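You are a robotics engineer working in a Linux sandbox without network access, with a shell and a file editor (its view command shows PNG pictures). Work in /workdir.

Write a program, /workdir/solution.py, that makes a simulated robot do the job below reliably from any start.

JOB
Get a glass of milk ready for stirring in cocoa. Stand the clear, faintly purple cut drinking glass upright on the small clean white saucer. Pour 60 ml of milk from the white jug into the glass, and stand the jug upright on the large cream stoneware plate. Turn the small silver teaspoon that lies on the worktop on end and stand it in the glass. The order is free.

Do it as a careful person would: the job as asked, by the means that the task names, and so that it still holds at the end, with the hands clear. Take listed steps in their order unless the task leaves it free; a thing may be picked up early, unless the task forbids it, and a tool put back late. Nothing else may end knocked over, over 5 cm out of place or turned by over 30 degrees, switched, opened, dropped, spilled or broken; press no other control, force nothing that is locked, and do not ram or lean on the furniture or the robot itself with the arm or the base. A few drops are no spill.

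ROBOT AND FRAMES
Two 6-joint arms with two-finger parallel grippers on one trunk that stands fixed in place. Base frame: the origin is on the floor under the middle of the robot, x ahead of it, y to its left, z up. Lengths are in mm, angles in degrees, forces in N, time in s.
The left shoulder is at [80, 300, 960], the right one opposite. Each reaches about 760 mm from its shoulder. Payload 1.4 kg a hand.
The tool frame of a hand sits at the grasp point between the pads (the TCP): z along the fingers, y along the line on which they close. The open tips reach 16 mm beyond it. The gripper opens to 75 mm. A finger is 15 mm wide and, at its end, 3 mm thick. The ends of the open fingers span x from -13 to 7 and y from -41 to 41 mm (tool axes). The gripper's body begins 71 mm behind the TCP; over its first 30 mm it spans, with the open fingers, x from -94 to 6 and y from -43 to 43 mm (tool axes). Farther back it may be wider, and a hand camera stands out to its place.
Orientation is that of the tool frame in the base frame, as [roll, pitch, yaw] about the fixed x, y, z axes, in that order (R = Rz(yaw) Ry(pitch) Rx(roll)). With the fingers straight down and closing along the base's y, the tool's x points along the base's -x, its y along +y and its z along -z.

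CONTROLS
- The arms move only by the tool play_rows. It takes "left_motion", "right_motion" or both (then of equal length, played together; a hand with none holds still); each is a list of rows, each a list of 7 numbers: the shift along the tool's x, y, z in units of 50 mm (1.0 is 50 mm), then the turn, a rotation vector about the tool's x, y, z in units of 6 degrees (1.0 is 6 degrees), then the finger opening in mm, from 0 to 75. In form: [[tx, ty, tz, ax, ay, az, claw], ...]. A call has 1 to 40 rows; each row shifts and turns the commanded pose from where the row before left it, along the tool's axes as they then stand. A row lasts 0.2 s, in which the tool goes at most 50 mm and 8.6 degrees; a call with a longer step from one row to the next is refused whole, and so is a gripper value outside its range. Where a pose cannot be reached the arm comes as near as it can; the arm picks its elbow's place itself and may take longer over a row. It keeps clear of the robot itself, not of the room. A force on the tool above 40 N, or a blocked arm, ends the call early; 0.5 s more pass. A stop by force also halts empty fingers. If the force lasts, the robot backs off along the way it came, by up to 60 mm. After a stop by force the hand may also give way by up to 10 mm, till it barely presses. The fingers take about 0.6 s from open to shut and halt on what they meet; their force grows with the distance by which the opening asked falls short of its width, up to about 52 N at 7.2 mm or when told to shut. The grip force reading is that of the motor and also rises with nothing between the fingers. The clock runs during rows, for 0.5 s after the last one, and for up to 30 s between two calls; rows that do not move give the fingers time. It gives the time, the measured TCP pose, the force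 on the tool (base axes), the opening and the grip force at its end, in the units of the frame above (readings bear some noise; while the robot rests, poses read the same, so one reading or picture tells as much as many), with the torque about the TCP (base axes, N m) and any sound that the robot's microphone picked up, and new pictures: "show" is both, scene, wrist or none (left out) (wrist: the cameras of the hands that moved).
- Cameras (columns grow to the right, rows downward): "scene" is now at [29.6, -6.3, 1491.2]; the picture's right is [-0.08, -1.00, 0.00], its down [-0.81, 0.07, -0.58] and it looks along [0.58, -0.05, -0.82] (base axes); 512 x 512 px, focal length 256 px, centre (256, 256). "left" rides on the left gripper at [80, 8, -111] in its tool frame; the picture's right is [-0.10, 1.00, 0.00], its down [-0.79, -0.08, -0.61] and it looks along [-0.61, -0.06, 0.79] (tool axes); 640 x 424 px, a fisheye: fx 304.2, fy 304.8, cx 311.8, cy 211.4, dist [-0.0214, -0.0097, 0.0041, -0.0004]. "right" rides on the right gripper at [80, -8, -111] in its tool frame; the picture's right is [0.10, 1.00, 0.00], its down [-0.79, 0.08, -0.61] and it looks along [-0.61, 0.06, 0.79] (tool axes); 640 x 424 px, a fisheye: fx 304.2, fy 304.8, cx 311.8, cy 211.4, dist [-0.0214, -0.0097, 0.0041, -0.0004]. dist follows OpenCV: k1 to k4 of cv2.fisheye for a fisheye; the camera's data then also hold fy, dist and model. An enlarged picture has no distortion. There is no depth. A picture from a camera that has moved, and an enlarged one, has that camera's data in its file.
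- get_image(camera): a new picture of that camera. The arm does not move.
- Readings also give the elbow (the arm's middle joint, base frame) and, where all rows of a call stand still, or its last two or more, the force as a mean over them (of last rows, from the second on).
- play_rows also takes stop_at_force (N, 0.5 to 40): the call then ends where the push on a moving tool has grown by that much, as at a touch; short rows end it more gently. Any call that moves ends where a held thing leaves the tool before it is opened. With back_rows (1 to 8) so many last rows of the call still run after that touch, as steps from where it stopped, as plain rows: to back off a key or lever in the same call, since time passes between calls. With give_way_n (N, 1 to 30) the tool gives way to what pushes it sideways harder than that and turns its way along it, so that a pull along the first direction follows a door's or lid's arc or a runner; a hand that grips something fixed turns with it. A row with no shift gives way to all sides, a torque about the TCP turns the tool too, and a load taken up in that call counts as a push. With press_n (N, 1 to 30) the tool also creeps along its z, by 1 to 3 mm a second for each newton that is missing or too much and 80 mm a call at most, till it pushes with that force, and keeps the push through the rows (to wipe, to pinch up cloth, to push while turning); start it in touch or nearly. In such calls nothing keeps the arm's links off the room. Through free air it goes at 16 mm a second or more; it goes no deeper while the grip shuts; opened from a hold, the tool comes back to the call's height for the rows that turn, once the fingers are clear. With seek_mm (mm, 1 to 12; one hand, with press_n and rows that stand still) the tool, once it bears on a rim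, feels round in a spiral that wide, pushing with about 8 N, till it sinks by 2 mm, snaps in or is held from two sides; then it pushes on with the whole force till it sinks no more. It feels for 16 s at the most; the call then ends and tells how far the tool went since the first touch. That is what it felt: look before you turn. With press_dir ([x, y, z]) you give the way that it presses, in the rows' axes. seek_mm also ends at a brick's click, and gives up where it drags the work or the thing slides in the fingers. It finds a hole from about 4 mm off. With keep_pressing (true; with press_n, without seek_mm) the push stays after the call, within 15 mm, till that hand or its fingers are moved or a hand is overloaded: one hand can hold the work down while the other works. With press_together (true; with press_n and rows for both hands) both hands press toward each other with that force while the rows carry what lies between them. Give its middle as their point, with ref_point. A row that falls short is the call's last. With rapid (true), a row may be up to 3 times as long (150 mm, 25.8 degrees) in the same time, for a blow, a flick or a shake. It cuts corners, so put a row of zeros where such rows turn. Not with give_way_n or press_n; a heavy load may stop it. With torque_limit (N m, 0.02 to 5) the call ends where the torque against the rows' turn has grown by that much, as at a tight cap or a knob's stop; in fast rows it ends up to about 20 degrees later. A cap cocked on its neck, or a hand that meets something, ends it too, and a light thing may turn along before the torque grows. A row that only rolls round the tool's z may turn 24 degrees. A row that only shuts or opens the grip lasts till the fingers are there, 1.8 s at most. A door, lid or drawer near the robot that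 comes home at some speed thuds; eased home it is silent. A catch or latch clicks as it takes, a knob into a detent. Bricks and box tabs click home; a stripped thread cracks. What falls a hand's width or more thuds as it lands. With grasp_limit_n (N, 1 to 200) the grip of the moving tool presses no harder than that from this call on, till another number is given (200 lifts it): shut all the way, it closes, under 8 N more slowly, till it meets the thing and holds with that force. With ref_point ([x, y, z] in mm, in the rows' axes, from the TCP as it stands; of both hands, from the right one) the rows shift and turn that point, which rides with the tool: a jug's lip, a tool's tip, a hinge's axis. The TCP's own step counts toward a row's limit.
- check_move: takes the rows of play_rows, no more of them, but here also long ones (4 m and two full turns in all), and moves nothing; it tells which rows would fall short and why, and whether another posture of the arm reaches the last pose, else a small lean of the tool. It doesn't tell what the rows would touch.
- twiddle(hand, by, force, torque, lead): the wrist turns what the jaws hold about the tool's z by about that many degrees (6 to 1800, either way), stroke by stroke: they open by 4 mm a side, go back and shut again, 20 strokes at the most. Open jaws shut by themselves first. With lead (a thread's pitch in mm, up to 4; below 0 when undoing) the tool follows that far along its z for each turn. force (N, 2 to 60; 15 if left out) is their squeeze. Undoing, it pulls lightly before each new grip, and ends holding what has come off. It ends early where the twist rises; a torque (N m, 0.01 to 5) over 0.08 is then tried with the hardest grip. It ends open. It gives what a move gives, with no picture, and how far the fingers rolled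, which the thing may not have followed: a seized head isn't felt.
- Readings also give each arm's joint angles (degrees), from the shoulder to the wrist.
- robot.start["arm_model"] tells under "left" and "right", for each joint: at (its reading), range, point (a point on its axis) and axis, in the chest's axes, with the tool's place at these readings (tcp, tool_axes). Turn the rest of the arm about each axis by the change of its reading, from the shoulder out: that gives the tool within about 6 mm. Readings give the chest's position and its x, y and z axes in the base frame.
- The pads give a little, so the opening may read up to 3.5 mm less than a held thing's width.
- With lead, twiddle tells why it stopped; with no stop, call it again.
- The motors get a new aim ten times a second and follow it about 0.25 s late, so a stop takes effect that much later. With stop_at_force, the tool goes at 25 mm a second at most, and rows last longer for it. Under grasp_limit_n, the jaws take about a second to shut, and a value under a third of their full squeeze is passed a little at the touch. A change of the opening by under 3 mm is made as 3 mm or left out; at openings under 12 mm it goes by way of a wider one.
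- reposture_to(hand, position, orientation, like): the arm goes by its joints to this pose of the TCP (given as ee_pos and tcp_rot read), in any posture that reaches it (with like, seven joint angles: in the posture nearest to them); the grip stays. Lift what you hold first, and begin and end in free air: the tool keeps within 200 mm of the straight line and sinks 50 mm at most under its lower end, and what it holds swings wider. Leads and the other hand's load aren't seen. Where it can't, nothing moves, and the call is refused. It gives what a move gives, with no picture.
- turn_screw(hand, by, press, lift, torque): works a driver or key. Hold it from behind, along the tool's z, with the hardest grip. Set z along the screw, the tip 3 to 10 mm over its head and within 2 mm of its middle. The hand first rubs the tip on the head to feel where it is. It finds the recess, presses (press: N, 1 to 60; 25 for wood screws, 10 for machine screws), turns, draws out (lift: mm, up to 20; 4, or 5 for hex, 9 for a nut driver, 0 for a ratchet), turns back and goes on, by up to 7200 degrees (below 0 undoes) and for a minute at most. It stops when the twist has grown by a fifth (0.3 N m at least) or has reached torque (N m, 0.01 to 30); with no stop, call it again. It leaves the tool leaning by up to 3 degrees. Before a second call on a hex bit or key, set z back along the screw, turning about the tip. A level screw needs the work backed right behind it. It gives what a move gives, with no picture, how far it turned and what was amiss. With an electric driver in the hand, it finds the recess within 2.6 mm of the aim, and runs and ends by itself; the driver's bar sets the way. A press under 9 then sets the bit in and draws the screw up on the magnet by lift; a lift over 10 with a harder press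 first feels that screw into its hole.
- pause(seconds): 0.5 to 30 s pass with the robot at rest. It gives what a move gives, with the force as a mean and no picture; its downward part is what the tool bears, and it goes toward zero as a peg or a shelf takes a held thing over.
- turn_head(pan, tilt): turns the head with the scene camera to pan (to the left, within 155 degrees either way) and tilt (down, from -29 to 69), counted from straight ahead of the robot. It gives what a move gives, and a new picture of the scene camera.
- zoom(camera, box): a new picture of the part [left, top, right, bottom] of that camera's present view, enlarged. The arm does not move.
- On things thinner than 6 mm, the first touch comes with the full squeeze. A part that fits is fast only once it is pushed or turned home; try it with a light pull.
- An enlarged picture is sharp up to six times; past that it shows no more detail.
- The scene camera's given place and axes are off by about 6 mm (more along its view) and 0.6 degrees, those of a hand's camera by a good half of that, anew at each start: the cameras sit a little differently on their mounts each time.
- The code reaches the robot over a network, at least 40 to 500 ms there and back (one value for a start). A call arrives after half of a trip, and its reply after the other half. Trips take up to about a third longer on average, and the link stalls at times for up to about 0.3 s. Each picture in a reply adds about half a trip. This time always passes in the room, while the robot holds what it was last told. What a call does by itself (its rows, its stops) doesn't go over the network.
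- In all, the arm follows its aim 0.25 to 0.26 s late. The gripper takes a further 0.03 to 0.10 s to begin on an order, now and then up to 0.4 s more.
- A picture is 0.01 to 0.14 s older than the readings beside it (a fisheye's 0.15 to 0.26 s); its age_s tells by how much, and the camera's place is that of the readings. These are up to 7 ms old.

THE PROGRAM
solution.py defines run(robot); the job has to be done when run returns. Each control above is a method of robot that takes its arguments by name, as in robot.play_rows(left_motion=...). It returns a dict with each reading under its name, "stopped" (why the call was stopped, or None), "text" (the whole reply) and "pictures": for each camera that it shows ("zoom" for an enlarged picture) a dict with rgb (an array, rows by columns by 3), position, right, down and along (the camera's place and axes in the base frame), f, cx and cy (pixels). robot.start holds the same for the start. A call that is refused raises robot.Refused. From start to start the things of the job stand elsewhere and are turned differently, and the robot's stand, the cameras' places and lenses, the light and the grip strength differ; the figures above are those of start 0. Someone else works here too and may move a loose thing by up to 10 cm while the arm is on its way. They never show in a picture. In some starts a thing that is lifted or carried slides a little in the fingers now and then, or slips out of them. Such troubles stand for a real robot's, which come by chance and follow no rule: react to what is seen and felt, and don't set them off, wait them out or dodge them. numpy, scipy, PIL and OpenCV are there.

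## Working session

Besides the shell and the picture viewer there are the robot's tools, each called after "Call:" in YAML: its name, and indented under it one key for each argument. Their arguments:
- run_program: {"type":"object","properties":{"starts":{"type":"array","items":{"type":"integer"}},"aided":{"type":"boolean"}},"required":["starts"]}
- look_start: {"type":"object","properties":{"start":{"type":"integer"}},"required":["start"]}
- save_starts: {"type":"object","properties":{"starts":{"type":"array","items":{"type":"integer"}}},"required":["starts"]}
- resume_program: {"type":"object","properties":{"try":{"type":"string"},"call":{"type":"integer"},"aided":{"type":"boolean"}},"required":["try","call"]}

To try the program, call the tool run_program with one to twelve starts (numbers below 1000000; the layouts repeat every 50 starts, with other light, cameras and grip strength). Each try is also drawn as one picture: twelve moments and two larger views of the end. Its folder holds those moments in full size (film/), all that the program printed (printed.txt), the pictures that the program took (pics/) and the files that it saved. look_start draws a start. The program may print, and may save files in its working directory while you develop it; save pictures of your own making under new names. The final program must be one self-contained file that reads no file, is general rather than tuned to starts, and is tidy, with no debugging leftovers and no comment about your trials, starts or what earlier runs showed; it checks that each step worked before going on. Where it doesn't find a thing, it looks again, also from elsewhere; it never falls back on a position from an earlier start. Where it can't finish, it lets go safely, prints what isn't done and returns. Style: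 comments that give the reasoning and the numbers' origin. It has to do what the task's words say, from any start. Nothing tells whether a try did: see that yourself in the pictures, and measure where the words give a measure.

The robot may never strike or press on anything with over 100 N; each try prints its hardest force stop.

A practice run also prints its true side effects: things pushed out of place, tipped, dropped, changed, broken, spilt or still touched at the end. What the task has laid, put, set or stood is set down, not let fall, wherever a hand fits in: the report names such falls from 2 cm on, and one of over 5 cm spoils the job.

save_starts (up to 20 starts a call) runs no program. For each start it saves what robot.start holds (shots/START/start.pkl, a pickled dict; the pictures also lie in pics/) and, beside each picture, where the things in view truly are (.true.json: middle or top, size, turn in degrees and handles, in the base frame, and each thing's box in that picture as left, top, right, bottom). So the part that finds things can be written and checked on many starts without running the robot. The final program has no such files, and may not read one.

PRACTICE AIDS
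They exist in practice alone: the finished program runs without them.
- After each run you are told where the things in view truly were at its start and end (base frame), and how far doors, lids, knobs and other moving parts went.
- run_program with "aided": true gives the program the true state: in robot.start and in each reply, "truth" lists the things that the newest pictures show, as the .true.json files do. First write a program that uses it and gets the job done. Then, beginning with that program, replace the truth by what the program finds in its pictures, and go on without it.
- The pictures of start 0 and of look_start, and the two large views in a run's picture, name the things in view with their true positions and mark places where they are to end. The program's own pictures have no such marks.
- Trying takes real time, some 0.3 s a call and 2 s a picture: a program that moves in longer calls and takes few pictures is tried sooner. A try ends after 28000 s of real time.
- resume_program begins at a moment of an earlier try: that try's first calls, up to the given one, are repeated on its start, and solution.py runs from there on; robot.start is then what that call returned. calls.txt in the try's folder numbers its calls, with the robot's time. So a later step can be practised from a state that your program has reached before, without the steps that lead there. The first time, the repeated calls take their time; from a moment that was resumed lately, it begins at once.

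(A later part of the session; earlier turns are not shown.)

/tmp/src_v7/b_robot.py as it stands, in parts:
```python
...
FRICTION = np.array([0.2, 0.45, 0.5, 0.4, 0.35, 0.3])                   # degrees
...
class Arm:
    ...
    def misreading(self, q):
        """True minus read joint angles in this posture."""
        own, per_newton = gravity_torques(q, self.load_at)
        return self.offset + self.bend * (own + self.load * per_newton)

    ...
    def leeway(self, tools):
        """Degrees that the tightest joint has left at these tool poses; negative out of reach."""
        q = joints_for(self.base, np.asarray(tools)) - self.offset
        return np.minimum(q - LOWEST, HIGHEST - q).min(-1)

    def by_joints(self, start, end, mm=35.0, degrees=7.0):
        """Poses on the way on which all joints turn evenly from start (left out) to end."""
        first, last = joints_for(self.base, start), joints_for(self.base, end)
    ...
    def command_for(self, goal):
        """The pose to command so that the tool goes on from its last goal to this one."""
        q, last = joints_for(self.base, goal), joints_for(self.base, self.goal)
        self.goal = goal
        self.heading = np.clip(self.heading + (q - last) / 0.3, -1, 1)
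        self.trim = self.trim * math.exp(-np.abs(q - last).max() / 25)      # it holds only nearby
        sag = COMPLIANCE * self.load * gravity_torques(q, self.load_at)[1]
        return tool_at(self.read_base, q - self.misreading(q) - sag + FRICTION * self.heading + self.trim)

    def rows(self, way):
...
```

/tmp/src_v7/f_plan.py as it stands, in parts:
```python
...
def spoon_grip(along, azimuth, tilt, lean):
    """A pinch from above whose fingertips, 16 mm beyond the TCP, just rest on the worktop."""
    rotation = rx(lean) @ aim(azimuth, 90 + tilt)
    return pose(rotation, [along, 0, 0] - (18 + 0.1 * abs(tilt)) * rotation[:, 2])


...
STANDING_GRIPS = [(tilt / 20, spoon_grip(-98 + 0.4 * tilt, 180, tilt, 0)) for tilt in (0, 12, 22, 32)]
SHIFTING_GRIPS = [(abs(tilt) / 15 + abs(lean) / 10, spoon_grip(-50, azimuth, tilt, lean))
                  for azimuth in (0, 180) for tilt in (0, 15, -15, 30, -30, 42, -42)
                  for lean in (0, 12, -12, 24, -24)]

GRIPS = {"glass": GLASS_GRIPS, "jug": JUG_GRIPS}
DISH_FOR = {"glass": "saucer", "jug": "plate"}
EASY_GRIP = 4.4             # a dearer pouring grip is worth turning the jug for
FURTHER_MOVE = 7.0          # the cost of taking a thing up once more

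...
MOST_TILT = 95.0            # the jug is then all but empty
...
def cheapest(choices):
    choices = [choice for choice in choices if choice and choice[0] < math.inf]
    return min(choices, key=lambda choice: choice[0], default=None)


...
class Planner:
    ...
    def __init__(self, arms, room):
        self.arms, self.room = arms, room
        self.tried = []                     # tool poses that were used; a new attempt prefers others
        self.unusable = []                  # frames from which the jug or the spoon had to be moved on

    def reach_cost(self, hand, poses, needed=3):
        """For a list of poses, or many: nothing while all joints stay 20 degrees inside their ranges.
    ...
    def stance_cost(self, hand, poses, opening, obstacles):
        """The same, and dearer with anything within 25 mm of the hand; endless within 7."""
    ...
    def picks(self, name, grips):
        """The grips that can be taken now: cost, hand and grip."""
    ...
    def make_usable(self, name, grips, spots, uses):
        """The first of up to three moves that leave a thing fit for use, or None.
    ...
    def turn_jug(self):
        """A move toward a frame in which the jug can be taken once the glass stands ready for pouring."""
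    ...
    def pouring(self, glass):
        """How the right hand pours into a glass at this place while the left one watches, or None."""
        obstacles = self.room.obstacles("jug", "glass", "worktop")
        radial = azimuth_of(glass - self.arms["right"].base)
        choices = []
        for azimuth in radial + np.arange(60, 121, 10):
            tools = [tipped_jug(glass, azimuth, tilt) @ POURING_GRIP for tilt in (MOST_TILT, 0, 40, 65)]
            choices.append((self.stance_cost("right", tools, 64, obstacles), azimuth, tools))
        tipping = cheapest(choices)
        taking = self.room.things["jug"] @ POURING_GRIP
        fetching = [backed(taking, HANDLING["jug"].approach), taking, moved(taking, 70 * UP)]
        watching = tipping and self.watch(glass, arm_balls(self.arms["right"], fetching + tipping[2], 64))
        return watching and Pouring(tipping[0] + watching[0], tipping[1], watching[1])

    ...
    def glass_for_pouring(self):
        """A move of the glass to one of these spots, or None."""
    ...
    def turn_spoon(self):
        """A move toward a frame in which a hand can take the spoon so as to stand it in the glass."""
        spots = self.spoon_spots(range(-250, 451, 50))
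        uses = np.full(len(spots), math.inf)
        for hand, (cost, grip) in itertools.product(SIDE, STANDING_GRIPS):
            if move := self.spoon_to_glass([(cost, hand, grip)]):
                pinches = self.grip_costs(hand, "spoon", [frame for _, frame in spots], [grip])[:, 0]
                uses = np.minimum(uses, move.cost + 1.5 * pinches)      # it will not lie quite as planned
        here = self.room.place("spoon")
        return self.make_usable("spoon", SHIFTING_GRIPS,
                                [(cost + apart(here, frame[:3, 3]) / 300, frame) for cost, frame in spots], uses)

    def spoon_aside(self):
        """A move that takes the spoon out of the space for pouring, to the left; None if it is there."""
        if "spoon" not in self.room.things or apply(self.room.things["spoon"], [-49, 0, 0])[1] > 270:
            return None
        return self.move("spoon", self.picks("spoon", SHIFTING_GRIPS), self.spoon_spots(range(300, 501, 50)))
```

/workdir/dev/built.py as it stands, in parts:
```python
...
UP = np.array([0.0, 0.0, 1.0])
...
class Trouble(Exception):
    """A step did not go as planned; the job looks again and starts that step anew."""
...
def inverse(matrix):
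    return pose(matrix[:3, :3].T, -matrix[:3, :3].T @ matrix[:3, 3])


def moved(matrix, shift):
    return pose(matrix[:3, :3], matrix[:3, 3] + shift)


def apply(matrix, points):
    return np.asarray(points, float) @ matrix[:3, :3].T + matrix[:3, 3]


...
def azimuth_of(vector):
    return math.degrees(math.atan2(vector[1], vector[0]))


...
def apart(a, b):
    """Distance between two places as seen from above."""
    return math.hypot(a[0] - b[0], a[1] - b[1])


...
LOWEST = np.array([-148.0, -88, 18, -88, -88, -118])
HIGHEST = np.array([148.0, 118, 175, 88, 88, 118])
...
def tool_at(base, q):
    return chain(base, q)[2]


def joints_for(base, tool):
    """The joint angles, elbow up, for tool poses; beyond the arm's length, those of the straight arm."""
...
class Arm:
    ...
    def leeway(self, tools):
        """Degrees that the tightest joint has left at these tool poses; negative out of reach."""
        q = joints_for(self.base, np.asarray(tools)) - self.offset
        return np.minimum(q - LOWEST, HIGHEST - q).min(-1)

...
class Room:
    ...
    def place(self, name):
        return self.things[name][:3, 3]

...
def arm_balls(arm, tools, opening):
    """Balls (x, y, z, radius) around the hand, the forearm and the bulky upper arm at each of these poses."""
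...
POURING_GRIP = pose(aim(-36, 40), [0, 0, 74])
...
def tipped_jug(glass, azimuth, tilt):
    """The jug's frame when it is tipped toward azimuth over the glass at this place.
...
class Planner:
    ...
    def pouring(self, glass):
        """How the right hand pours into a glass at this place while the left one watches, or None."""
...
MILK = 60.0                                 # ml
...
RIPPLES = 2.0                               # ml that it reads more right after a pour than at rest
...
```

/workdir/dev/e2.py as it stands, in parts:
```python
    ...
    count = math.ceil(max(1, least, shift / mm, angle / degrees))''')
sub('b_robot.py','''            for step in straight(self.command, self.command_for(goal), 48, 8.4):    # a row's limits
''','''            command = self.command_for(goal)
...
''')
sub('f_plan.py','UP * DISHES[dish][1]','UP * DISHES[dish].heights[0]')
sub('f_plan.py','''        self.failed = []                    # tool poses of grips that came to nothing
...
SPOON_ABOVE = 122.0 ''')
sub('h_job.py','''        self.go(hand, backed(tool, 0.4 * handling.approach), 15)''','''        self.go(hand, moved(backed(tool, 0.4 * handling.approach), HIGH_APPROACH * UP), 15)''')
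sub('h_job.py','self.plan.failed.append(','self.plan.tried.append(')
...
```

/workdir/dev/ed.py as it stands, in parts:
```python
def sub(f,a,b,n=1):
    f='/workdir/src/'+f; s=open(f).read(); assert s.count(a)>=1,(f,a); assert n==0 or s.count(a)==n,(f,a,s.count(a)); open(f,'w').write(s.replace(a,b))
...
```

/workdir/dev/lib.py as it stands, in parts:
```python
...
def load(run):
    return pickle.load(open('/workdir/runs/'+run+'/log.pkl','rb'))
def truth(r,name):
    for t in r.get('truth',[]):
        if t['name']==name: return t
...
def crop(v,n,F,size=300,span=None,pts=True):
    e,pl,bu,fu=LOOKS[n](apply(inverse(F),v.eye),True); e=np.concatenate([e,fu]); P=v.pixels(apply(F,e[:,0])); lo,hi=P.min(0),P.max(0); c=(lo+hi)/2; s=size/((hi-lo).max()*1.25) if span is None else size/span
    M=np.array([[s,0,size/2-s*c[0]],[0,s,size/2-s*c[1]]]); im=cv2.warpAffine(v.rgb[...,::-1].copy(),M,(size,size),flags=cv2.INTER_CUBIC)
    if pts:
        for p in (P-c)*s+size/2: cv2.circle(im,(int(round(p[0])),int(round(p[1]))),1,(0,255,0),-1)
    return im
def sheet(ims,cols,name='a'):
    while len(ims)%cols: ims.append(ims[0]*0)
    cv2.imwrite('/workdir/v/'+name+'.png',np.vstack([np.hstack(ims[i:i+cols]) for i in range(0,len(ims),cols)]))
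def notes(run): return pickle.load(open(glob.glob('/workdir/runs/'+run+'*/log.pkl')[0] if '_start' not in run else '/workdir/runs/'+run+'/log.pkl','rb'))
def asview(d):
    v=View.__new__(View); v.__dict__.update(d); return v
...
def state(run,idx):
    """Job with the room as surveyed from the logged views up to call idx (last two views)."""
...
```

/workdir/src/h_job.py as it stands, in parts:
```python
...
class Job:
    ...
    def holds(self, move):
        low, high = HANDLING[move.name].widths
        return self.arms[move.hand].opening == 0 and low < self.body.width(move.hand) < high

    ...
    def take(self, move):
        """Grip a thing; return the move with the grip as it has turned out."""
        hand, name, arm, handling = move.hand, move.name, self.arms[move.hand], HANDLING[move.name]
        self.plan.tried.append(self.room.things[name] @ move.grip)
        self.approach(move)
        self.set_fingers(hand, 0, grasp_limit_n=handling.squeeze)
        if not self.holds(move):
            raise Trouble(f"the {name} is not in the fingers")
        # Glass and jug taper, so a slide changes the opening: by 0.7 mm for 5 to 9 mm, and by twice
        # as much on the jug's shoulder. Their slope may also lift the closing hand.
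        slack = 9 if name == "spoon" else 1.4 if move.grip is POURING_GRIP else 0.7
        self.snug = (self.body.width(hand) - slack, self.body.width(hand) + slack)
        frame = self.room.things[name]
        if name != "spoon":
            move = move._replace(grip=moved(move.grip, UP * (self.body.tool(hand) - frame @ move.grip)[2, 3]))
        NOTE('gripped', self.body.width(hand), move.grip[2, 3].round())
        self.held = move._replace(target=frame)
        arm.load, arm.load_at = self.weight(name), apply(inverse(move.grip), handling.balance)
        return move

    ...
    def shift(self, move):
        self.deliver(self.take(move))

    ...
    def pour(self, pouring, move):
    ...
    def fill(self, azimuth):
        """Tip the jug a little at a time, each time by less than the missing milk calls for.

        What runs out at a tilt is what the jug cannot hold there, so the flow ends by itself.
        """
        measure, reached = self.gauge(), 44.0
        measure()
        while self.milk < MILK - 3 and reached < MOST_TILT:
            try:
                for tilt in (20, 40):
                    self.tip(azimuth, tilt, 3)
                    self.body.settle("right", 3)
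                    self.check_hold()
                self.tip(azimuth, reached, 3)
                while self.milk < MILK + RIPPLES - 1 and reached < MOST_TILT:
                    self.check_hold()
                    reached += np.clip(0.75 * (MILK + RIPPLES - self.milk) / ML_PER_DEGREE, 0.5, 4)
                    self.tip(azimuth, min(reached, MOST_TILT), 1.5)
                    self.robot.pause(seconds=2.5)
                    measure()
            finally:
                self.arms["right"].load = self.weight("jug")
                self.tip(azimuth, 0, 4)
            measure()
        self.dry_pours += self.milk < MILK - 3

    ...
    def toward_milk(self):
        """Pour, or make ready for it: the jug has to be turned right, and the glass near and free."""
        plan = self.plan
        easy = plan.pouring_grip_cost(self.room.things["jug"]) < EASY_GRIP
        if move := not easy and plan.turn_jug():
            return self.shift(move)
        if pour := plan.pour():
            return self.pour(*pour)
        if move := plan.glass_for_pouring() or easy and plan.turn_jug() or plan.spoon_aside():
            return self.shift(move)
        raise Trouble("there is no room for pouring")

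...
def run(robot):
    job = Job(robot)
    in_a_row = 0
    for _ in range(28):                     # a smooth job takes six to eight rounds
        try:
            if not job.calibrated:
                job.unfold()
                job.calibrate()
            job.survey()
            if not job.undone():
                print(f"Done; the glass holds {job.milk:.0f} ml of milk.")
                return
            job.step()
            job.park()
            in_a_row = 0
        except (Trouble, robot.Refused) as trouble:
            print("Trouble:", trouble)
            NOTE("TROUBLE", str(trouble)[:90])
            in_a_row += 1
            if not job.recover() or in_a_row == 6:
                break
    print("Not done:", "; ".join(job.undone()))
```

View /workdir/runs/028_start7/film.png

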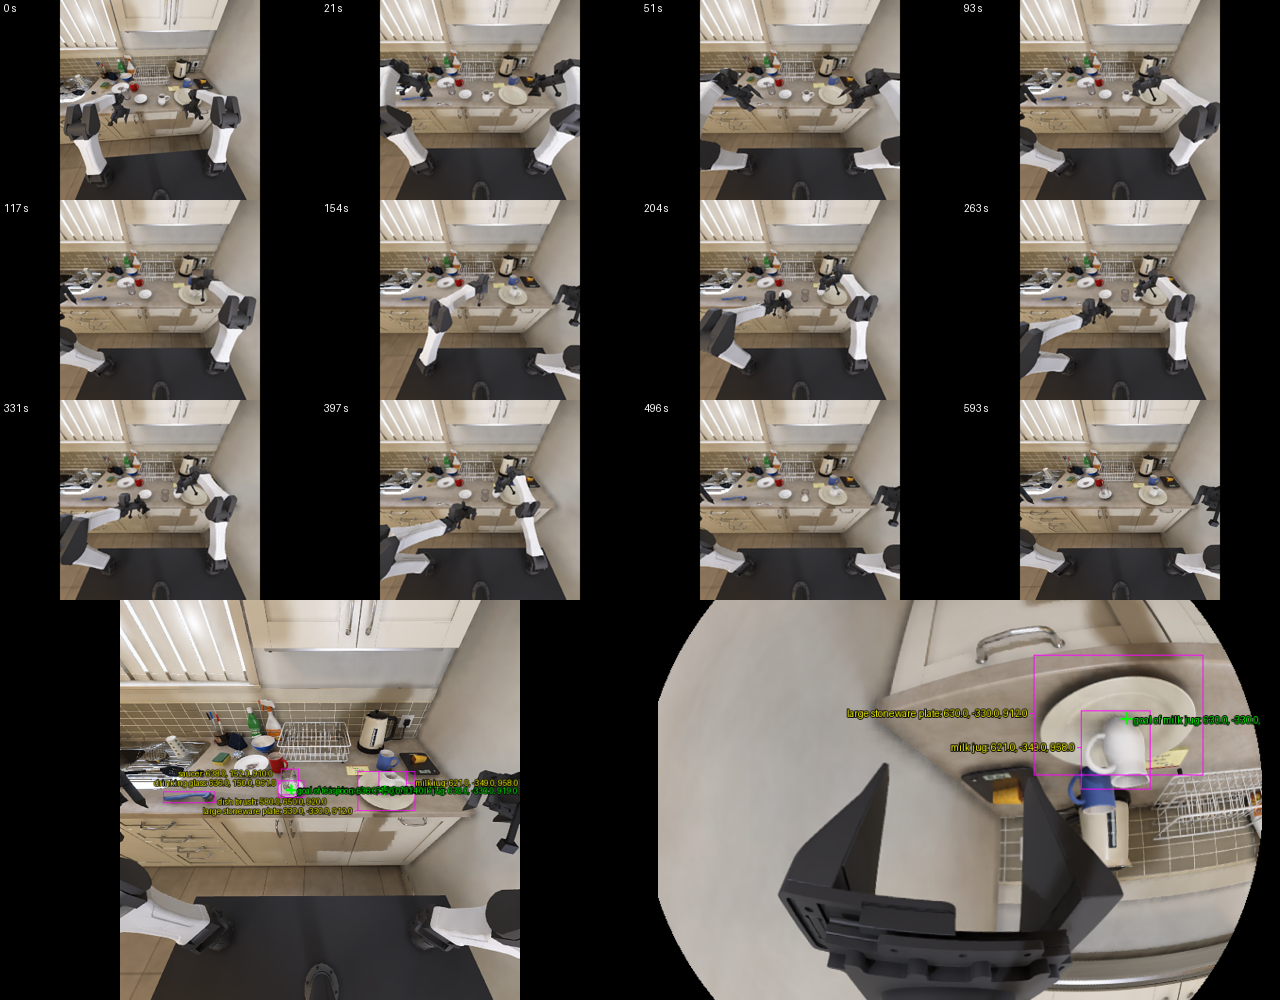

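```bash
cd /workdir/dev; cat > t64.py <<'E'
from lib import *
for run,i in (('028_start7',73),('028_start52',172),('028_start8',100)):
    L,N=notes(run)
    i=[j for j,kind,a,k in N if kind=='wall'][0]
    i=int([l for l in open('/workdir/runs/'+run+'/notes.txt') if '== pour' in l][0].split()[0])
    J=state(run,i); a=J.arms['right']; g=J.room.place('glass'); print(run,'glass',g,'edge',J.room.edge,'offset',a.offset,a.base); p=J.plan.pouring(g); print('chosen',p.cost,p.azimuth)
    radial=azimuth_of(g-a.base)
    for az in radial+np.arange(50,131,10):
        T=np.array([tipped_jug(g,az,t)@POURING_GRIP for t in (0,20,40,65,95)])
        q=joints_for(a.base,T)-a.offset
        print('%.0f'%(az-radial),'elbow',q[:,2].round(),'w',q[:,3].round(),q[:,4].round(),q[:,5].round(),'lee %.0f'%a.leeway(T).min())
E
python t64.py; cd ../runs; python - <<'E'
import pickle,glob,numpy as np,sys
sys.path.insert(0,'/workdir/dev')
import built
for d in sorted(glob.glob('02[678]_*')):
    try: L,N=pickle.load(open(d+'/log.pkl','rb'))
    except Exception as e: print(d,e); continue
    o=[]
    for h in ('left','right'):
        e=[(r[h+'_joint angles'][3],np.linalg.norm(r[h+'_contact_force']),r[h+'_grip_width'],i) for i,(n,k,r) in enumerate(L) if h+'_motion' in k and 40<r[h+'_grip_width']<73]
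        if e: m=min(e); o.append('%s minelbow %.0f@%d maxF %.0f'%(h[0],m[0],m[3],max(x[1] for x in e)))
    print(d,*o,sum(bool(r.get('stopped')) and 'force' in r['stopped'] for n,k,r in L))
E
```

```text
028_start7 glass [576.4 -45.7 900. ] edge 484.4 offset [ 0.18 -0.19 -0.02  4.69  0.53  2.52] [  81.62 -305.04  959.45]
chosen 1.666004829267003 117.66149681905152
50 elbow [97. 66. 14. 14. 14.] w [ 15.  45.  81.  94. 118.] [  8. -11. -28. -45. -62.] [-10. -15. -16. -16.  -5.] lee -30
60 elbow [90. 64. 14. 14. 14.] w [ 20.  44.  77.  85. 102.] [ 18.  -3. -22. -43. -65.] [-19. -25. -27. -30. -26.] lee -14
70 elbow [79. 58. 22. 14. 14.] w [27. 46. 70. 78. 83.] [ 27.   5. -16. -39. -65.] [-29. -34. -38. -43. -49.] lee -4
80 elbow [63. 49. 31. 34. 41.] w [39. 52. 64. 62. 52.] [ 35.  13.  -9. -33. -61.] [-39. -44. -47. -55. -69.] lee 13
90 elbow [34. 30. 32. 50. 66.] w [59. 63. 63. 49. 27.] [ 41.  20.  -2. -27. -54.] [-50. -54. -57. -66. -85.] lee 12
100 elbow [14. 14. 26. 58. 79.] w [76. 74. 66. 42. 12.] [ 45.  26.   5. -19. -45.] [-63. -64. -67. -76. -96.] lee -4
110 elbow [14. 14. 14. 62. 88.] w [84. 78. 73. 37.  3.] [ 48.  31.  12. -11. -35.] [ -76.  -75.  -76.  -85. -105.] lee -4
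120 elbow [14. 14. 14. 64. 94.] w [93. 83. 75. 36. -3.] [ 49.  35.  18.  -2. -24.] [ -89.  -86.  -86.  -94. -112.] lee -5
130 elbow [14. 14. 14. 63. 97.] w [101.  89.  78.  36.  -6.] [ 49.  38.  24.   6. -12.] [-103.  -97.  -96. -103. -118.] lee -13
028_start52 glass [546.  -89.3 900. ] edge 481.0 offset [ 0.14 -0.14 -0.13 -4.16 -1.38  1.65] [  43.31 -298.63  966.13]
chosen 1.5 102.607685658309
50 elbow [102.  73.  14.  14.  14.] w [ 22.  50.  91. 103. 127.] [ 10.  -9. -26. -43. -60.] [ -9. -14. -15. -15.  -4.] lee -39
60 elbow [95. 71. 34. 14. 14.] w [ 26.  50.  77.  95. 111.] [ 20.  -1. -20. -41. -63.] [-19. -24. -26. -29. -24.] lee -23
70 elbow [85. 67. 43. 23. 14.] w [34. 52. 69. 82. 93.] [ 29.   8. -14. -37. -63.] [-28. -34. -37. -42. -47.] lee -5
80 elbow [70. 59. 47. 48. 53.] w [45. 56. 65. 64. 56.] [ 37.  15.  -7. -32. -59.] [-39. -43. -47. -54. -68.] lee 23
90 elbow [47. 46. 47. 59. 73.] w [61. 64. 64. 53. 33.] [ 43.  22.  -0. -25. -52.] [-50. -53. -56. -65. -83.] lee 24
100 elbow [14. 14. 44. 66. 85.] w [85. 83. 65. 46. 18.] [ 48.  28.   7. -17. -44.] [-62. -63. -66. -75. -95.] lee -4
110 elbow [14. 14. 37. 70. 94.] w [93. 87. 70. 42.  9.] [ 50.  33.  14.  -9. -33.] [ -76.  -74.  -75.  -84. -104.] lee -5
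120 elbow [14. 14. 14. 71. 99.] w [102.  92.  84.  41.   3.] [ 51.  37.  20.  -1. -22.] [ -89.  -85.  -85.  -93. -111.] lee -14
130 elbow [ 14.  14.  14.  71. 103.] w [110.  98.  87.  42.   0.] [ 51.  40.  26.   8. -11.] [-102.  -97.  -96. -102. -117.] lee -22
028_start8 glass [543.5 -41.6 900. ] edge 482.5 offset [-0.6  -0.19 -0.   -3.01  2.89  4.46] [  49.45 -308.12  963.85]
chosen 1.3931727949933832 118.34558894257157
50 elbow [97. 66. 14. 14. 14.] w [ 22.  52.  89. 101. 125.] [  6. -13. -30. -47. -65.] [-12. -17. -18. -18.  -7.] lee -37
60 elbow [90. 64. 14. 14. 14.] w [ 27.  51.  85.  93. 109.] [ 16.  -5. -25. -45. -68.] [-21. -27. -29. -32. -28.] lee -21
70 elbow [79. 59. 23. 14. 14.] w [34. 53. 77. 85. 90.] [ 25.   3. -18. -41. -67.] [-30. -36. -39. -45. -51.] lee -4
80 elbow [63. 49. 32. 34. 41.] w [46. 59. 71. 69. 59.] [ 32.  11. -12. -36. -63.] [-41. -46. -49. -57. -71.] lee 14
90 elbow [34. 30. 32. 50. 66.] w [66. 70. 69. 56. 34.] [ 38.  18.  -5. -29. -56.] [-52. -56. -59. -68. -87.] lee 12
100 elbow [14. 14. 27. 58. 79.] w [83. 81. 72. 49. 19.] [ 43.  24.   2. -22. -47.] [-64. -66. -68. -78. -98.] lee -4
110 elbow [14. 14. 14. 62. 88.] w [91. 85. 80. 44. 10.] [ 46.  29.   9. -13. -37.] [ -78.  -76.  -78.  -87. -107.] lee -4
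120 elbow [14. 14. 14. 64. 94.] w [100.  90.  82.  43.   4.] [ 47.  32.  16.  -5. -26.] [ -91.  -88.  -88.  -96. -114.] lee -12
130 elbow [14. 14. 14. 63. 97.] w [108.  96.  85.  43.   1.] [ 47.  35.  21.   4. -15.] [-105.  -99.  -98. -105. -120.] lee -20
026_start1 l minelbow 96@185 maxF 8 r minelbow 88@84 maxF 11 0
026_start11 l minelbow 50@63 maxF 14 r minelbow 37@99 maxF 14 0
026_start13 l minelbow 69@182 maxF 13 r minelbow 63@66 maxF 12 0
026_start16 l minelbow 90@189 maxF 12 r minelbow 61@100 maxF 16 0
026_start20 l minelbow 91@52 maxF 7 r minelbow 37@197 maxF 15 0
026_start25 l minelbow 62@183 maxF 17 r minelbow 50@93 maxF 16 0
026_start28 l minelbow 88@208 maxF 10 r minelbow 89@34 maxF 10 0
026_start32 l minelbow 39@290 maxF 16 r minelbow 46@55 maxF 17 0
026_start36 l minelbow 50@187 maxF 16 r minelbow 66@78 maxF 12 0
026_start37 l minelbow 51@66 maxF 14 r minelbow 40@37 maxF 10 0
026_start79 l minelbow 38@35 maxF 18 r minelbow 45@61 maxF 13 0
026_start9 l minelbow 34@35 maxF 15 r minelbow 64@61 maxF 13 0
027_start11 l minelbow 43@106 maxF 17 r minelbow 35@58 maxF 19 0
027_start12 l minelbow 88@45 maxF 9 r minelbow 65@237 maxF 11 0
027_start15 l minelbow 40@39 maxF 16 r minelbow 77@93 maxF 12 0
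027_start21 l minelbow 42@45 maxF 18 r minelbow 66@101 maxF 14 0
027_start22 l minelbow 44@193 maxF 14 r minelbow 36@99 maxF 20 0
027_start23 l minelbow 50@257 maxF 17 r minelbow 44@69 maxF 18 0
027_start26 l minelbow 52@40 maxF 14 r minelbow 50@81 maxF 14 0
027_start34 l minelbow 46@90 maxF 15 r minelbow 55@37 maxF 15 0
027_start35 l minelbow 83@34 maxF 8 r minelbow 32@183 maxF 18 0
027_start4 l minelbow 58@187 maxF 14 r minelbow 35@79 maxF 17 0
027_start52 l minelbow 41@225 maxF 13 r minelbow 16@275 maxF 19 0
027_start9 l minelbow 37@35 maxF 14 r minelbow 77@58 maxF 14 0
028_start11 r minelbow 36@63 maxF 13 0
028_start18 l minelbow 57@43 maxF 14 r minelbow 39@114 maxF 14 0
028_start27 l minelbow 34@34 maxF 18 r minelbow 29@87 maxF 17 0
028_start3 l minelbow 33@290 maxF 19 r minelbow 49@171 maxF 17 0
028_start30 l minelbow 55@222 maxF 14 r minelbow 40@95 maxF 17 0
028_start31 l minelbow 51@37 maxF 17 r minelbow 32@87 maxF 17 0
028_start33 l minelbow 60@234 maxF 16 r minelbow 37@170 maxF 15 0
028_start34 l minelbow 46@66 maxF 14 r minelbow 37@98 maxF 19 0
028_start38 l minelbow 49@42 maxF 13 r minelbow 68@89 maxF 11 0
028_start52 l minelbow 43@154 maxF 16 r minelbow 17@47 maxF 20 0
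028_start7 l minelbow 44@275 maxF 17 r minelbow 22@89 maxF 15 12
028_start8 l minelbow 32@234 maxF 17 r minelbow 20@121 maxF 16 0
```

```bash
cd /workdir/dev; cat > t65.py <<'E'
from lib import *
L,N=notes('028_start52'); ims=[]
for j,kind,a,k in N:
    if kind=='confirm' and a[0]=='spoon' and j in (276,296,351,377):
        ims.append(crop(asview(k['view']),'spoon',a[2],400,pts=False))
    if kind=='at grip' and a[0]=='spoon':
        F=[x[2][2] for x in N if x[1]=='confirm' and x[0]<=j and x[2][0]=='spoon'][-1]
        G=inverse(F)@a[3]; n,kk,r=L[j+1]
        print(j,'tip',apply(G,[0,0,18]).round(),'z',G[:3,2],'y',G[:3,1],'width',r['left_grip_width'],'q',np.round(r['left_joint angles']))
for j in (349,361,375,387,400):
    for i in range(j,0,-1):
        t=truth(L[i][2],'teaspoon')
        if t: print(j,{a:b for a,b in t.items() if a not in('box','name')}); break
sheet(ims,4)
E
python t65.py | cut -c1-260
```

```text
281 tip [-50.   0.   1.] z [ 0.   -0.41 -0.91] y [-0.    0.91 -0.41] width 4.7 q [ 3. 31.  0. 85. 44. 87. 82.]
300 tip [-90.  -0.   2.] z [ 0.37 -0.   -0.93] y [-0. -1.  0.] width 7.2 q [ 18.  47.   0.  60.  76. 112. -99.]
316 tip [-53.  -0.   6.] z [ 0.67 -0.   -0.74] y [-0.  1.  0.] width 5.5 q [ 11.  50.   0.  53.  72. 131.  70.]
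339 tip [-90.  -0.   2.] z [ 0.37 -0.   -0.93] y [-0. -1.  0.] width 7.6 q [-20.  46.   0.  63.  69.  67. 106.]
353 tip [-50.  -1.   3.] z [-0.26  0.39 -0.88] y [-0.   -0.91 -0.41] width 0.0 q [-2. 40.  0. 70. 51. 74. 27.]
367 tip [-50.  -1.   2.] z [-0.26  0.39 -0.88] y [-0.   -0.91 -0.41] width 0.0 q [-0. 56.  0. 39. 73. 66.  5.]
379 tip [-48.  -1.   4.] z [-0.5   0.18 -0.85] y [-0.   -0.98 -0.21] width 0.0 q [ 5. 39.  0. 70. 47. 74. -6.]
392 tip [-48.  -1.   4.] z [-0.5   0.18 -0.85] y [-0.   -0.98 -0.21] width 0.0 q [ 4. 39.  0. 70. 46. 74. -4.]
407 tip [-48.  -1.   4.] z [-0.5   0.18 -0.85] y [-0.   -0.98 -0.21] width 0.0 q [ 5. 40.  0. 68. 48. 73. -7.]
349 {'centre': [550.0, 242.0, 908.0], 'size': [140.0, 29.0, 14.0], 'yaw': -152.0, 'tilt': 176, 'foot_top_z': [897.0, 919.0], 'handles': [[567.0, 251.0, 909.0]]}
361 {'centre': [557.0, 222.0, 908.0], 'size': [140.0, 29.0, 14.0], 'yaw': -174.0, 'tilt': 176, 'foot_top_z': [897.0, 919.0], 'handles': [[576.0, 224.0, 909.0]]}
375 {'centre': [557.0, 206.0, 908.0], 'size': [140.0, 29.0, 14.0], 'yaw': 168.0, 'tilt': 176, 'foot_top_z': [897.0, 919.0], 'handles': [[576.0, 202.0, 909.0]]}
387 {'centre': [558.0, 208.0, 908.0], 'size': [140.0, 29.0, 14.0], 'yaw': 169.0, 'tilt': 176, 'foot_top_z': [897.0, 919.0], 'handles': [[577.0, 204.0, 909.0]]}
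400 {'centre': [560.0, 204.0, 908.0], 'size': [140.0, 29.0, 14.0], 'yaw': 165.0, 'tilt': 176, 'foot_top_z': [897.0, 919.0], 'handles': [[578.0, 199.0, 909.0]]}
```

View /workdir/v/a.png

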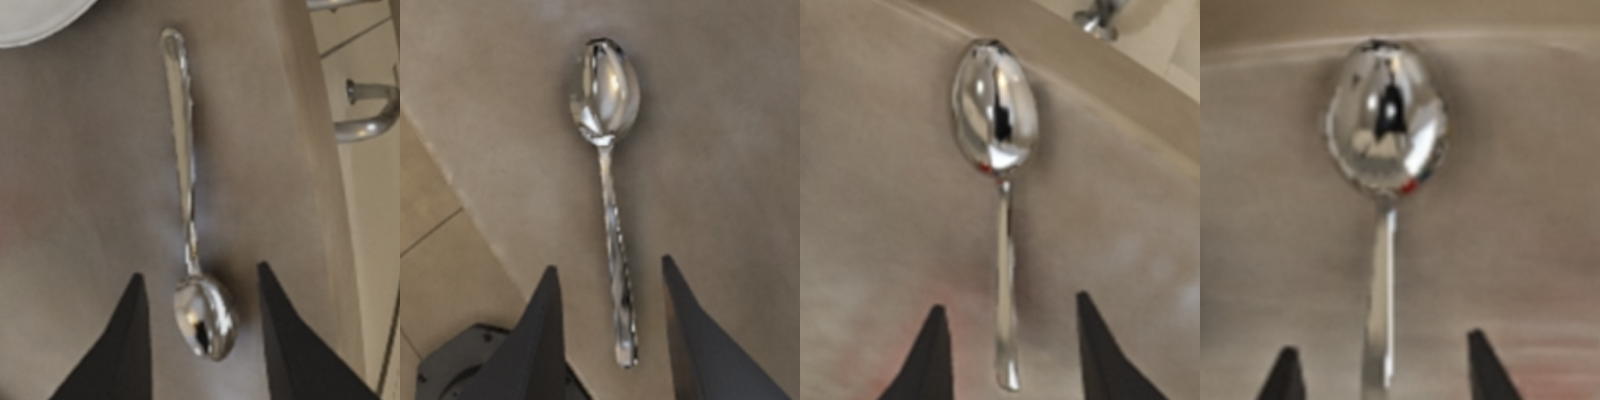

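```bash
cd /workdir/runs; for d in 028_* 027_start4; do echo -n "${d#028_start}: "; awk '$3=="wall"{printf "%.1f:", $4} $3=="milk"{printf "%s ", $4} $3=="TROUBLE"{printf "| "}' $d/notes.txt | sed -E 's/([0-9.]+:0\.0 )+([0-9.]+:0\.0 )/\2/g'; echo; done | cut -c1-330
```

```text
11: | | 64.0:0.0 68.0:31.5 72.0:46.6 74.6:54.8 75.8:59.2 76.3:61.4 0.0:62.5 | | 
18: 64.0:0.0 68.0:31.5 72.0:47.4 74.4:60.7 74.9:64.0 0.0:60.3 
27: 68.0:0.0 72.0:32.2 76.0:48.8 78.2:54.0 79.5:58.8 80.1:62.5 0.0:61.1 
3: | | 0.0:0.0 | 68.0:0.0 72.0:31.5 76.0:44.0 79.0:53.3 80.4:56.6 81.3:60.7 81.8:63.6 0.0:63.3 
30: 64.0:0.0 68.0:31.5 72.0:46.3 74.6:55.9 75.6:60.7 76.1:63.6 0.0:64.8 | 
31: 64.0:0.0 68.0:17.4 72.0:37.4 76.0:51.8 77.7:63.3 0.0:59.9 
33: | 64.0:0.0 68.0:17.4 72.0:34.0 76.0:53.3 77.5:55.1 78.6:60.7 79.1:63.6 0.0:59.6 
34: | | 64.0:0.0 68.0:39.2 71.8:55.9 72.8:61.8 0.0:59.2 | 
38: 64.0:0.0 68.0:37.4 72.0:52.5 73.6:61.1 0.0:58.5 
52: | | 68.0:0.0 72.0:30.0 76.0:45.9 78.7:54.8 79.9:58.1 80.5:57.7 81.3:59.9 81.8:64.8 0.0:61.4 | | | | | | | | 
7: | | | 64.0:0.0 68.0:23.7 72.0:42.2 75.3:52.5 76.9:56.2 77.8:61.8 0.0:58.5 
8: 64.0:0.0 68.0:23.3 72.0:39.2 75.8:52.2 77.4:57.7 78.1:62.5 0.0:59.2 | 
027_start4: 64.0:0.0 68.0:30.7 72.0:45.9 74.7:57.7 75.4:60.3 75.9:63.3 0.0:65.1 
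```

```bash
cd /workdir/dev; cat ed.py; cat tpall.sh; sed -n 1,60p tp.py
```

```text
def sub(f,a,b,n=1):
    f='/workdir/src/'+f; s=open(f).read(); assert s.count(a)>=1,(f,a); assert n==0 or s.count(a)==n,(f,a,s.count(a)); open(f,'w').write(s.replace(a,b))
def between(f,a,b,new):
    f='/workdir/src/'+f; s=open(f).read(); i=s.index(a); j=s.index(b,i) if b else len(s); open(f,'w').write(s[:i]+new+s[j:])
python -c "import lib"; (OMP_NUM_THREADS=1 python tp.py $1 $2 > /tmp/tpa & OMP_NUM_THREADS=1 python tp.py $2 $3 > /tmp/tpb; wait; cat /tmp/tpa /tmp/tpb) | sed -E 's/ @[-0-9,]+//g; s/ [-0-9]+\/[0-9]+>[-0-9]+\/[0-9]+//g' | cut -c1-150
# offline planning test on the known layouts
from lib import *
import json,os
def layout(i):
    t={x['name']:x for x in json.load(open(f'/workdir/shots/{i}/pics/000_scene.true.json'))['things']}
    s=pickle.load(open(f'/workdir/shots/{i}/start.pkl','rb')); T={}
    for k,n in dict(glass='drinking glass',saucer='saucer',jug='milk jug',plate='large stoneware plate',spoon='teaspoon').items():
        c=np.array(t[n]['centre'][:2]+[900.]); y=t[n]['yaw'] if k in('jug','spoon') else 0
        if k=='jug': c=c-20*level(y); y=wrap(y+180)
        if k=='spoon': c=c+49*level(y)
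        T[k]=pose(rz(y),c)
    return s,T
def clutter(p):
    C=[]
    for (x,y),r,h in (((175,562),45,130),((212,740),100,60),((167,110),50,60),((195,-60),45,130),((-50,900),30,50),((-50,980),30,50),((225,-265),100,100)):
        for d in grid(r,12):
            if np.hypot(d[0],d[1])<=r: C.append((p[0]+x+d[0],p[1]+y+d[1],900+h,8))
    for y in range(170,520,12): C.append((p[0]+268,p[1]+y,1040,8))
    return np.array(C,float)
def desc(m,R):
    F=R.things[m.name];b=np.array([60,300*SIDE[m.hand],0]);t0=F@m.grip;t1=m.target@m.grip
    f=lambda t:'%d/%d'%(wrap(azimuth_of(t[:3,2])-azimuth_of(t[:3,3]-b)),np.degrees(np.arcsin(-t[2,2])))
    return '%s%s[%.1f %s>%s @%d,%d]'%(m.name[0],m.hand[0].upper(),m.cost,f(t0),f(t1),*m.target[:2,3])
def sim(i,rng=None):
    s,T=layout(i);R=Room();R.things=T;R.edge=T['plate'][0,3]-150+4;C=clutter(T['plate'][:3,3])
    if rng is not None:
        for _ in range(100):
            n=rng.choice(list(T)); old=T[n]; T[n]=moved(old,rng.uniform(50,100)*level(rng.uniform(0,360)))@pose(rz(rng.uniform(-30,30)*(n in('jug','spoon'))),0)
            R.clutter=C; e=R.edge; R.edge-=20+20*(n=='plate')
            ok=Planner({},R).spots(n,[T[n]],50)[0][0]<9; R.edge=e
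            if ok: break
            T[n]=old
        o='%s>%d,%d '%(n,*T[n][:2,3])
    else: o=''
    R.set_clutter(C)
    P=Planner({h:Arm(h,s) for h in SIDE},R);poured=False;t=time.time()
    for a in P.arms.values():
        g=np.random.default_rng(i);a.offset=g.normal(0,1,6)*[.3,.3,.3,3,2.5,3];t0=pose(aim(0,90),[420,a.read_base[1],TOP]);q=joints_for(a.read_base,t0);a.base=t0[:3,3]-tool_at(np.zeros(3),q+a.misreading(q))[:3,3]
    J=Job.__new__(Job); J.plan=P; J.room=R; J.milk=0; J.dry_pours=0; out=[o]
    def mv(m,*a):
        out.append(desc(m,R)+('P' if m.name=='jug' and m.target[2,3]>TOP else '')); R.things[m.name]=m.target if m.name!='glass' else pose(np.eye(3),m.target[:3,3])
    def sp(m): out.append(desc(m,R)+'t%.0f'%(90-np.degrees(np.arcsin(-m.grip[2,2])))); R.spoon_in_glass=True; del R.things['spoon']
    def po(p,m):
        out.append('POUR[%.1f g%.1f w%d]'%(p.cost,P.pouring_grip_cost(R.things['jug']),azimuth_of(p.watch[:3,2]))); J.milk=60; R.things['jug']=m.target; J.held=m; R.things['jug']=J.onto_dish().target
    J.shift=J.put_on=mv; J.stand_spoon=sp; J.pour=po
    for step in range(10):
        if not J.undone(): return ' '.join(out)+' OK %.0fs'%(time.time()-t)
        try: J.step()
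        except Trouble as e: return ' '.join(out)+' FAIL '+str(e)
    return ' '.join(out)+' LOOP'
if __name__=='__main__':
    a,b=int(sys.argv[1]),int(sys.argv[2])
    for i in range(a,b): print(i,sim(i%40,np.random.default_rng(i) if i>=40 else None),flush=True)
```

```bash
cd /workdir/dev; cat > e3.py <<'E'
from ed import *
sub('b_robot.py','''        """Degrees that the tightest joint has left at these tool poses; negative out of reach."""
        q = joints_for(self.base, np.asarray(tools)) - self.offset
        return np.minimum(q - LOWEST, HIGHEST - q).min(-1)
''','''        """Degrees that the tightest joint has left at these tool poses; negative out of reach."""
        q = joints_for(self.base, np.asarray(tools)) - self.offset
        left = np.minimum(q - LOWEST, HIGHEST - q)
        left[..., 2] = np.interp(left[..., 2], [-4, 3, 33], [-4, 3, 20])    # the elbow's last ones give little reach
        return left.min(-1)
''')
sub('b_robot.py','''        return tool_at(self.read_base, q - self.misreading(q) - sag + FRICTION * self.heading + self.trim)
''','''        q = q - self.misreading(q) - sag + FRICTION * self.heading + self.trim
        if self.load > 1:
            # On a nearly straight arm the joints' friction reads as 40 N and stops the move. Keeping
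            # the elbow bent by 30 degrees costs 5 mm of reach at the most.
            q += max(0.0, 30 - q[2]) * np.array([0, -0.49, 1, -0.51, 0, 0])
        return tool_at(self.read_base, q)
''')
sub('f_plan.py','''        radial = azimuth_of(glass - self.arms["right"].base)
        choices = []
        for azimuth in radial + np.arange(60, 121, 10):
            tools = [tipped_jug(glass, azimuth, tilt) @ POURING_GRIP for tilt in (MOST_TILT, 0, 40, 65)]
            choices.append((self.stance_cost("right", tools, 64, obstacles), azimuth, tools))
        tipping = cheapest(choices)
''','''        arm, choices = self.arms["right"], []
        for azimuth in azimuth_of(glass - arm.base) + np.array([60, 70, 77, 84, 91, 100, 110, 120]):
            tools = [tipped_jug(glass, azimuth, tilt) @ POURING_GRIP for tilt in (0, 40, 65, MOST_TILT)]
            tools.append(moved(tools[0], 30 * UP))      # as the jug arrives over the plate's rim
            stretched = max(0, 50 - joints_for(arm.base, np.array(tools))[:, 2].min()) / 8     # it would pour jerkily
            choices.append((self.stance_cost("right", tools, 64, obstacles) + stretched, azimuth, tools))
        tipping = cheapest(choices)
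''')
sub('f_plan.py','arm_balls(self.arms["right"], fetching + tipping[2], 64)','arm_balls(arm, fetching + tipping[2], 64)')
sub('f_plan.py','''SHIFTING_GRIPS = [(abs(tilt) / 15 + abs(lean) / 10, spoon_grip(-50, azimuth, tilt, lean))
                  for azimuth in (0, 180) for tilt in (0, 15, -15, 30, -30, 42, -42)
                  for lean in (0, 12, -12, 24, -24)]
''','''# To shift it, any pinch of its arched neck will do. Should it lie upside down, the neck is flat on the
# worktop and the handle rises; so each pinch that misses is followed by one at the next of these places.
SHIFTING_GRIPS = [[(abs(tilt) / 15 + abs(lean) / 10, spoon_grip(along, azimuth, tilt, lean))
                   for azimuth in (0, 180) for tilt in (0, 15, -15, 30, -30, 42, -42)
                   for lean in (0, 12, -12, 24, -24)] for along in (-50, -82, -68)]
''')
sub('f_plan.py','''        self.unusable = []                  # frames from which the jug or the spoon had to be moved on
''','''        self.unusable = []                  # frames from which the jug or the spoon had to be moved on
        self.shifting = collections.deque(SHIFTING_GRIPS)       # the first ones are in use
''')
sub('f_plan.py','self.make_usable("spoon", SHIFTING_GRIPS,','self.make_usable("spoon", self.shifting[0],')
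sub('f_plan.py','self.picks("spoon", SHIFTING_GRIPS)','self.picks("spoon", self.shifting[0])')
sub('f_plan.py','''EASY_GRIP = 4.4             # a dearer pouring grip is worth turning the jug for
''','''EASY_GRIP = 4.8             # a dearer pouring grip is worth turning the jug for
EASY_POURING = 5.0          # a dearer pouring is worth moving the glass for
''')
sub('h_job.py','''        if not self.holds(move):
            raise Trouble(f"the {name} is not in the fingers")
''','''        if not self.holds(move):
            if name == "spoon":
                self.plan.shifting.rotate(-1)
            raise Trouble(f"the {name} is not in the fingers")
''')
sub('h_job.py','''        if pour := plan.pour():
            return self.pour(*pour)
        if move := plan.glass_for_pouring() or easy and plan.turn_jug() or plan.spoon_aside():
            return self.shift(move)
''','''        pour = plan.pour()
        move = (not pour or pour[0].cost > EASY_POURING) and plan.glass_for_pouring()
        if pour and not (move and apart(move.target[:3, 3], self.room.place("glass")) > 30):
            return self.pour(*pour)
        if move := move or easy and plan.turn_jug() or plan.spoon_aside():
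            return self.shift(move)
''')
sub('h_job.py','while self.milk < MILK + RIPPLES - 1 and reached < MOST_TILT:','while self.milk < MILK + RIPPLES - 2 and reached < MOST_TILT:      # a last step adds 3 to 5 ml')
sub('h_job.py','for _ in range(28):  ','for _ in range(32):  ')
sub('h_job.py','in_a_row == 6','in_a_row == 8')
E
python e3.py; cp /tmp/tpa /tmp/tq_old_a; cp /tmp/tpb /tmp/tq_old_b; (time bash tpall.sh 0 20 40) 2>&1 | cut -c1-130
```

```text
0  jR[4.1] gL[8.9] POUR[1.7 g0.0 w-35] sL[7.3] sL[1.7]t0 gR[3.0] OK 11s
1  gL[3.6] POUR[2.0 g3.0 w-14] sL[1.5]t12 gL[3.0] OK 1s
2  FAIL there is no room for pouring
3  jL[5.7] gL[2.2] POUR[0.9 g0.0 w-65] sL[8.0] sL[1.4]t12 gL[4.4] OK 15s
4  jR[6.0]P gL[3.5] POUR[0.9 g0.0 w-65] sL[5.8] sL[1.3]t0 gL[3.1] OK 14s
5  jL[4.1] gL[3.9] POUR[1.7 g0.0 w-35] sL[0.8]t0 gL[3.0] OK 9s
6  jL[10.2] gL[3.4] POUR[1.0 g1.0 w-65] sL[6.2] sL[1.1]t12 gL[3.0] OK 14s
7  jR[6.1]P gL[4.0] POUR[1.3 g0.0 w-65] sL[10.1] sL[3.1]t22 gL[3.1] OK 10s
8  jR[13.5] jR[8.3]P gL[3.6] POUR[1.4 g0.0 w-65] sL[9.2] sL[2.4]t22 gR[5.9] OK 17s
9  jL[12.4] jR[6.4]P gL[3.6] POUR[1.3 g0.0 w-65] sL[5.9] sL[0.8]t0 gL[3.0] OK 21s
10  jR[5.9]P gL[3.8] POUR[1.5 g0.0 w-45] sL[7.7] sL[1.4]t12 gL[3.8] OK 12s
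11  jR[6.1] gR[7.3] POUR[1.8 g0.0 w-25] sL[7.7] sL[2.6]t0 gR[3.0] OK 16s
12  gL[3.6] POUR[1.0 g1.0 w-65] sL[2.6]t0 gL[3.1] OK 1s
13  jR[4.9] gL[3.7] POUR[1.3 g1.0 w-65] sL[5.2] sL[1.1]t12 gL[3.0] OK 18s
14  jR[3.8] gL[3.0] POUR[0.8 g0.0 w-65] sL[11.7] sL[3.1]t12 gL[3.1] OK 21s
15  jL[5.1] gL[2.5] POUR[1.1 g0.0 w-65] sL[2.8]t0 gL[3.0] OK 11s
16  gL[3.4] jR[4.4] POUR[2.0 g0.0 w-45] sL[1.7]t0 gL[3.1] OK 5s
17  jR[9.4]P gL[3.9] POUR[1.5 g0.0 w-14] sL[11.8] sL[2.4]t0 gL[3.1] OK 14s
18  jL[8.7] gL[4.0] POUR[1.3 g1.5 w-65] sL[6.6]t12 gL[3.0] OK 8s
19  jR[8.3]P gL[4.0] POUR[1.5 g0.0 w-45] sL[11.7] sL[2.8]t22 gL[3.2] OK 9s
20  gL[3.2] POUR[1.3 g0.0 w-65] sL[6.8] sL[1.1]t0 gR[3.3] OK 10s
21  jL[4.4] gL[2.4] POUR[0.8 g0.0 w-65] sL[6.0]t0 gL[3.1] OK 7s
22  jR[7.8]P gL[2.6] POUR[0.9 g0.0 w-65] sL[1.1]t12 gL[3.3] OK 6s
23  gL[2.4] POUR[0.8 g0.0 w-65] sL[7.0] sL[1.8]t22 gL[3.4] OK 7s
24  jR[6.6]P gR[6.1] POUR[1.3 g0.0 w-25] sL[10.7] sR[2.0]t32 gR[3.3] OK 7s
25  jR[3.7] gL[2.4] POUR[0.8 g0.0 w-65] sL[8.2] sL[1.9]t22 gL[3.1] OK 8s
26  jL[6.8] gL[3.4] POUR[0.8 g0.0 w-65] sL[1.1]t12 gL[3.0] OK 6s
27  jL[4.8] gL[3.3] POUR[1.2 g0.0 w-65] sL[6.7] sL[1.3]t12 gL[3.0] OK 15s
28  jR[6.2]P gL[4.0] POUR[1.5 g0.0 w-14] sL[1.1]t0 gL[3.0] OK 11s
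29  jL[11.9] jR[6.0]P gL[3.9] POUR[1.3 g0.0 w-65] sL[0.9]t0 gL[3.0] OK 12s
30  jR[3.8] gL[2.8] POUR[0.8 g0.0 w-65] sL[2.1]t32 gL[3.1] OK 8s
31  jL[5.4] gL[2.4] POUR[1.1 g0.0 w-65] sL[6.5] sL[1.4]t12 gL[3.0] OK 17s
32  jR[13.7] jR[8.1]P gL[4.3] POUR[1.5 g0.0 w-65] sL[11.8] sL[3.0]t22 gL[3.2] OK 16s
33  jR[4.1] gL[2.5] POUR[1.2 g0.0 w-65] sL[1.2]t0 gL[3.0] OK 13s
34  jR[5.4] gL[9.3] POUR[1.8 g0.0 w-25] sL[4.4]t0 gL[6.4] OK 9s
35  gL[3.5] POUR[1.8 g3.0 w-55] sL[8.4] sL[1.2]t0 gL[3.8] OK 11s
36  gL[3.2] POUR[2.2 g3.0 w-55] sL[5.2] sL[1.0]t12 gL[3.1] OK 14s
37  jR[6.2]P gL[3.2] POUR[1.2 g0.0 w-65] sL[2.4]t32 gL[3.1] OK 8s
38  jL[5.2] gL[3.9] POUR[1.4 g0.0 w-65] sL[1.1]t0 gL[3.0] OK 10s
39  jL[11.5] jR[6.1]P gL[3.1] POUR[1.3 g0.0 w-65] sL[5.7] sL[1.5]t12 gL[3.8] OK 27s

real	3m48.034s
user	6m30.397s
sys	0m0.436s
```

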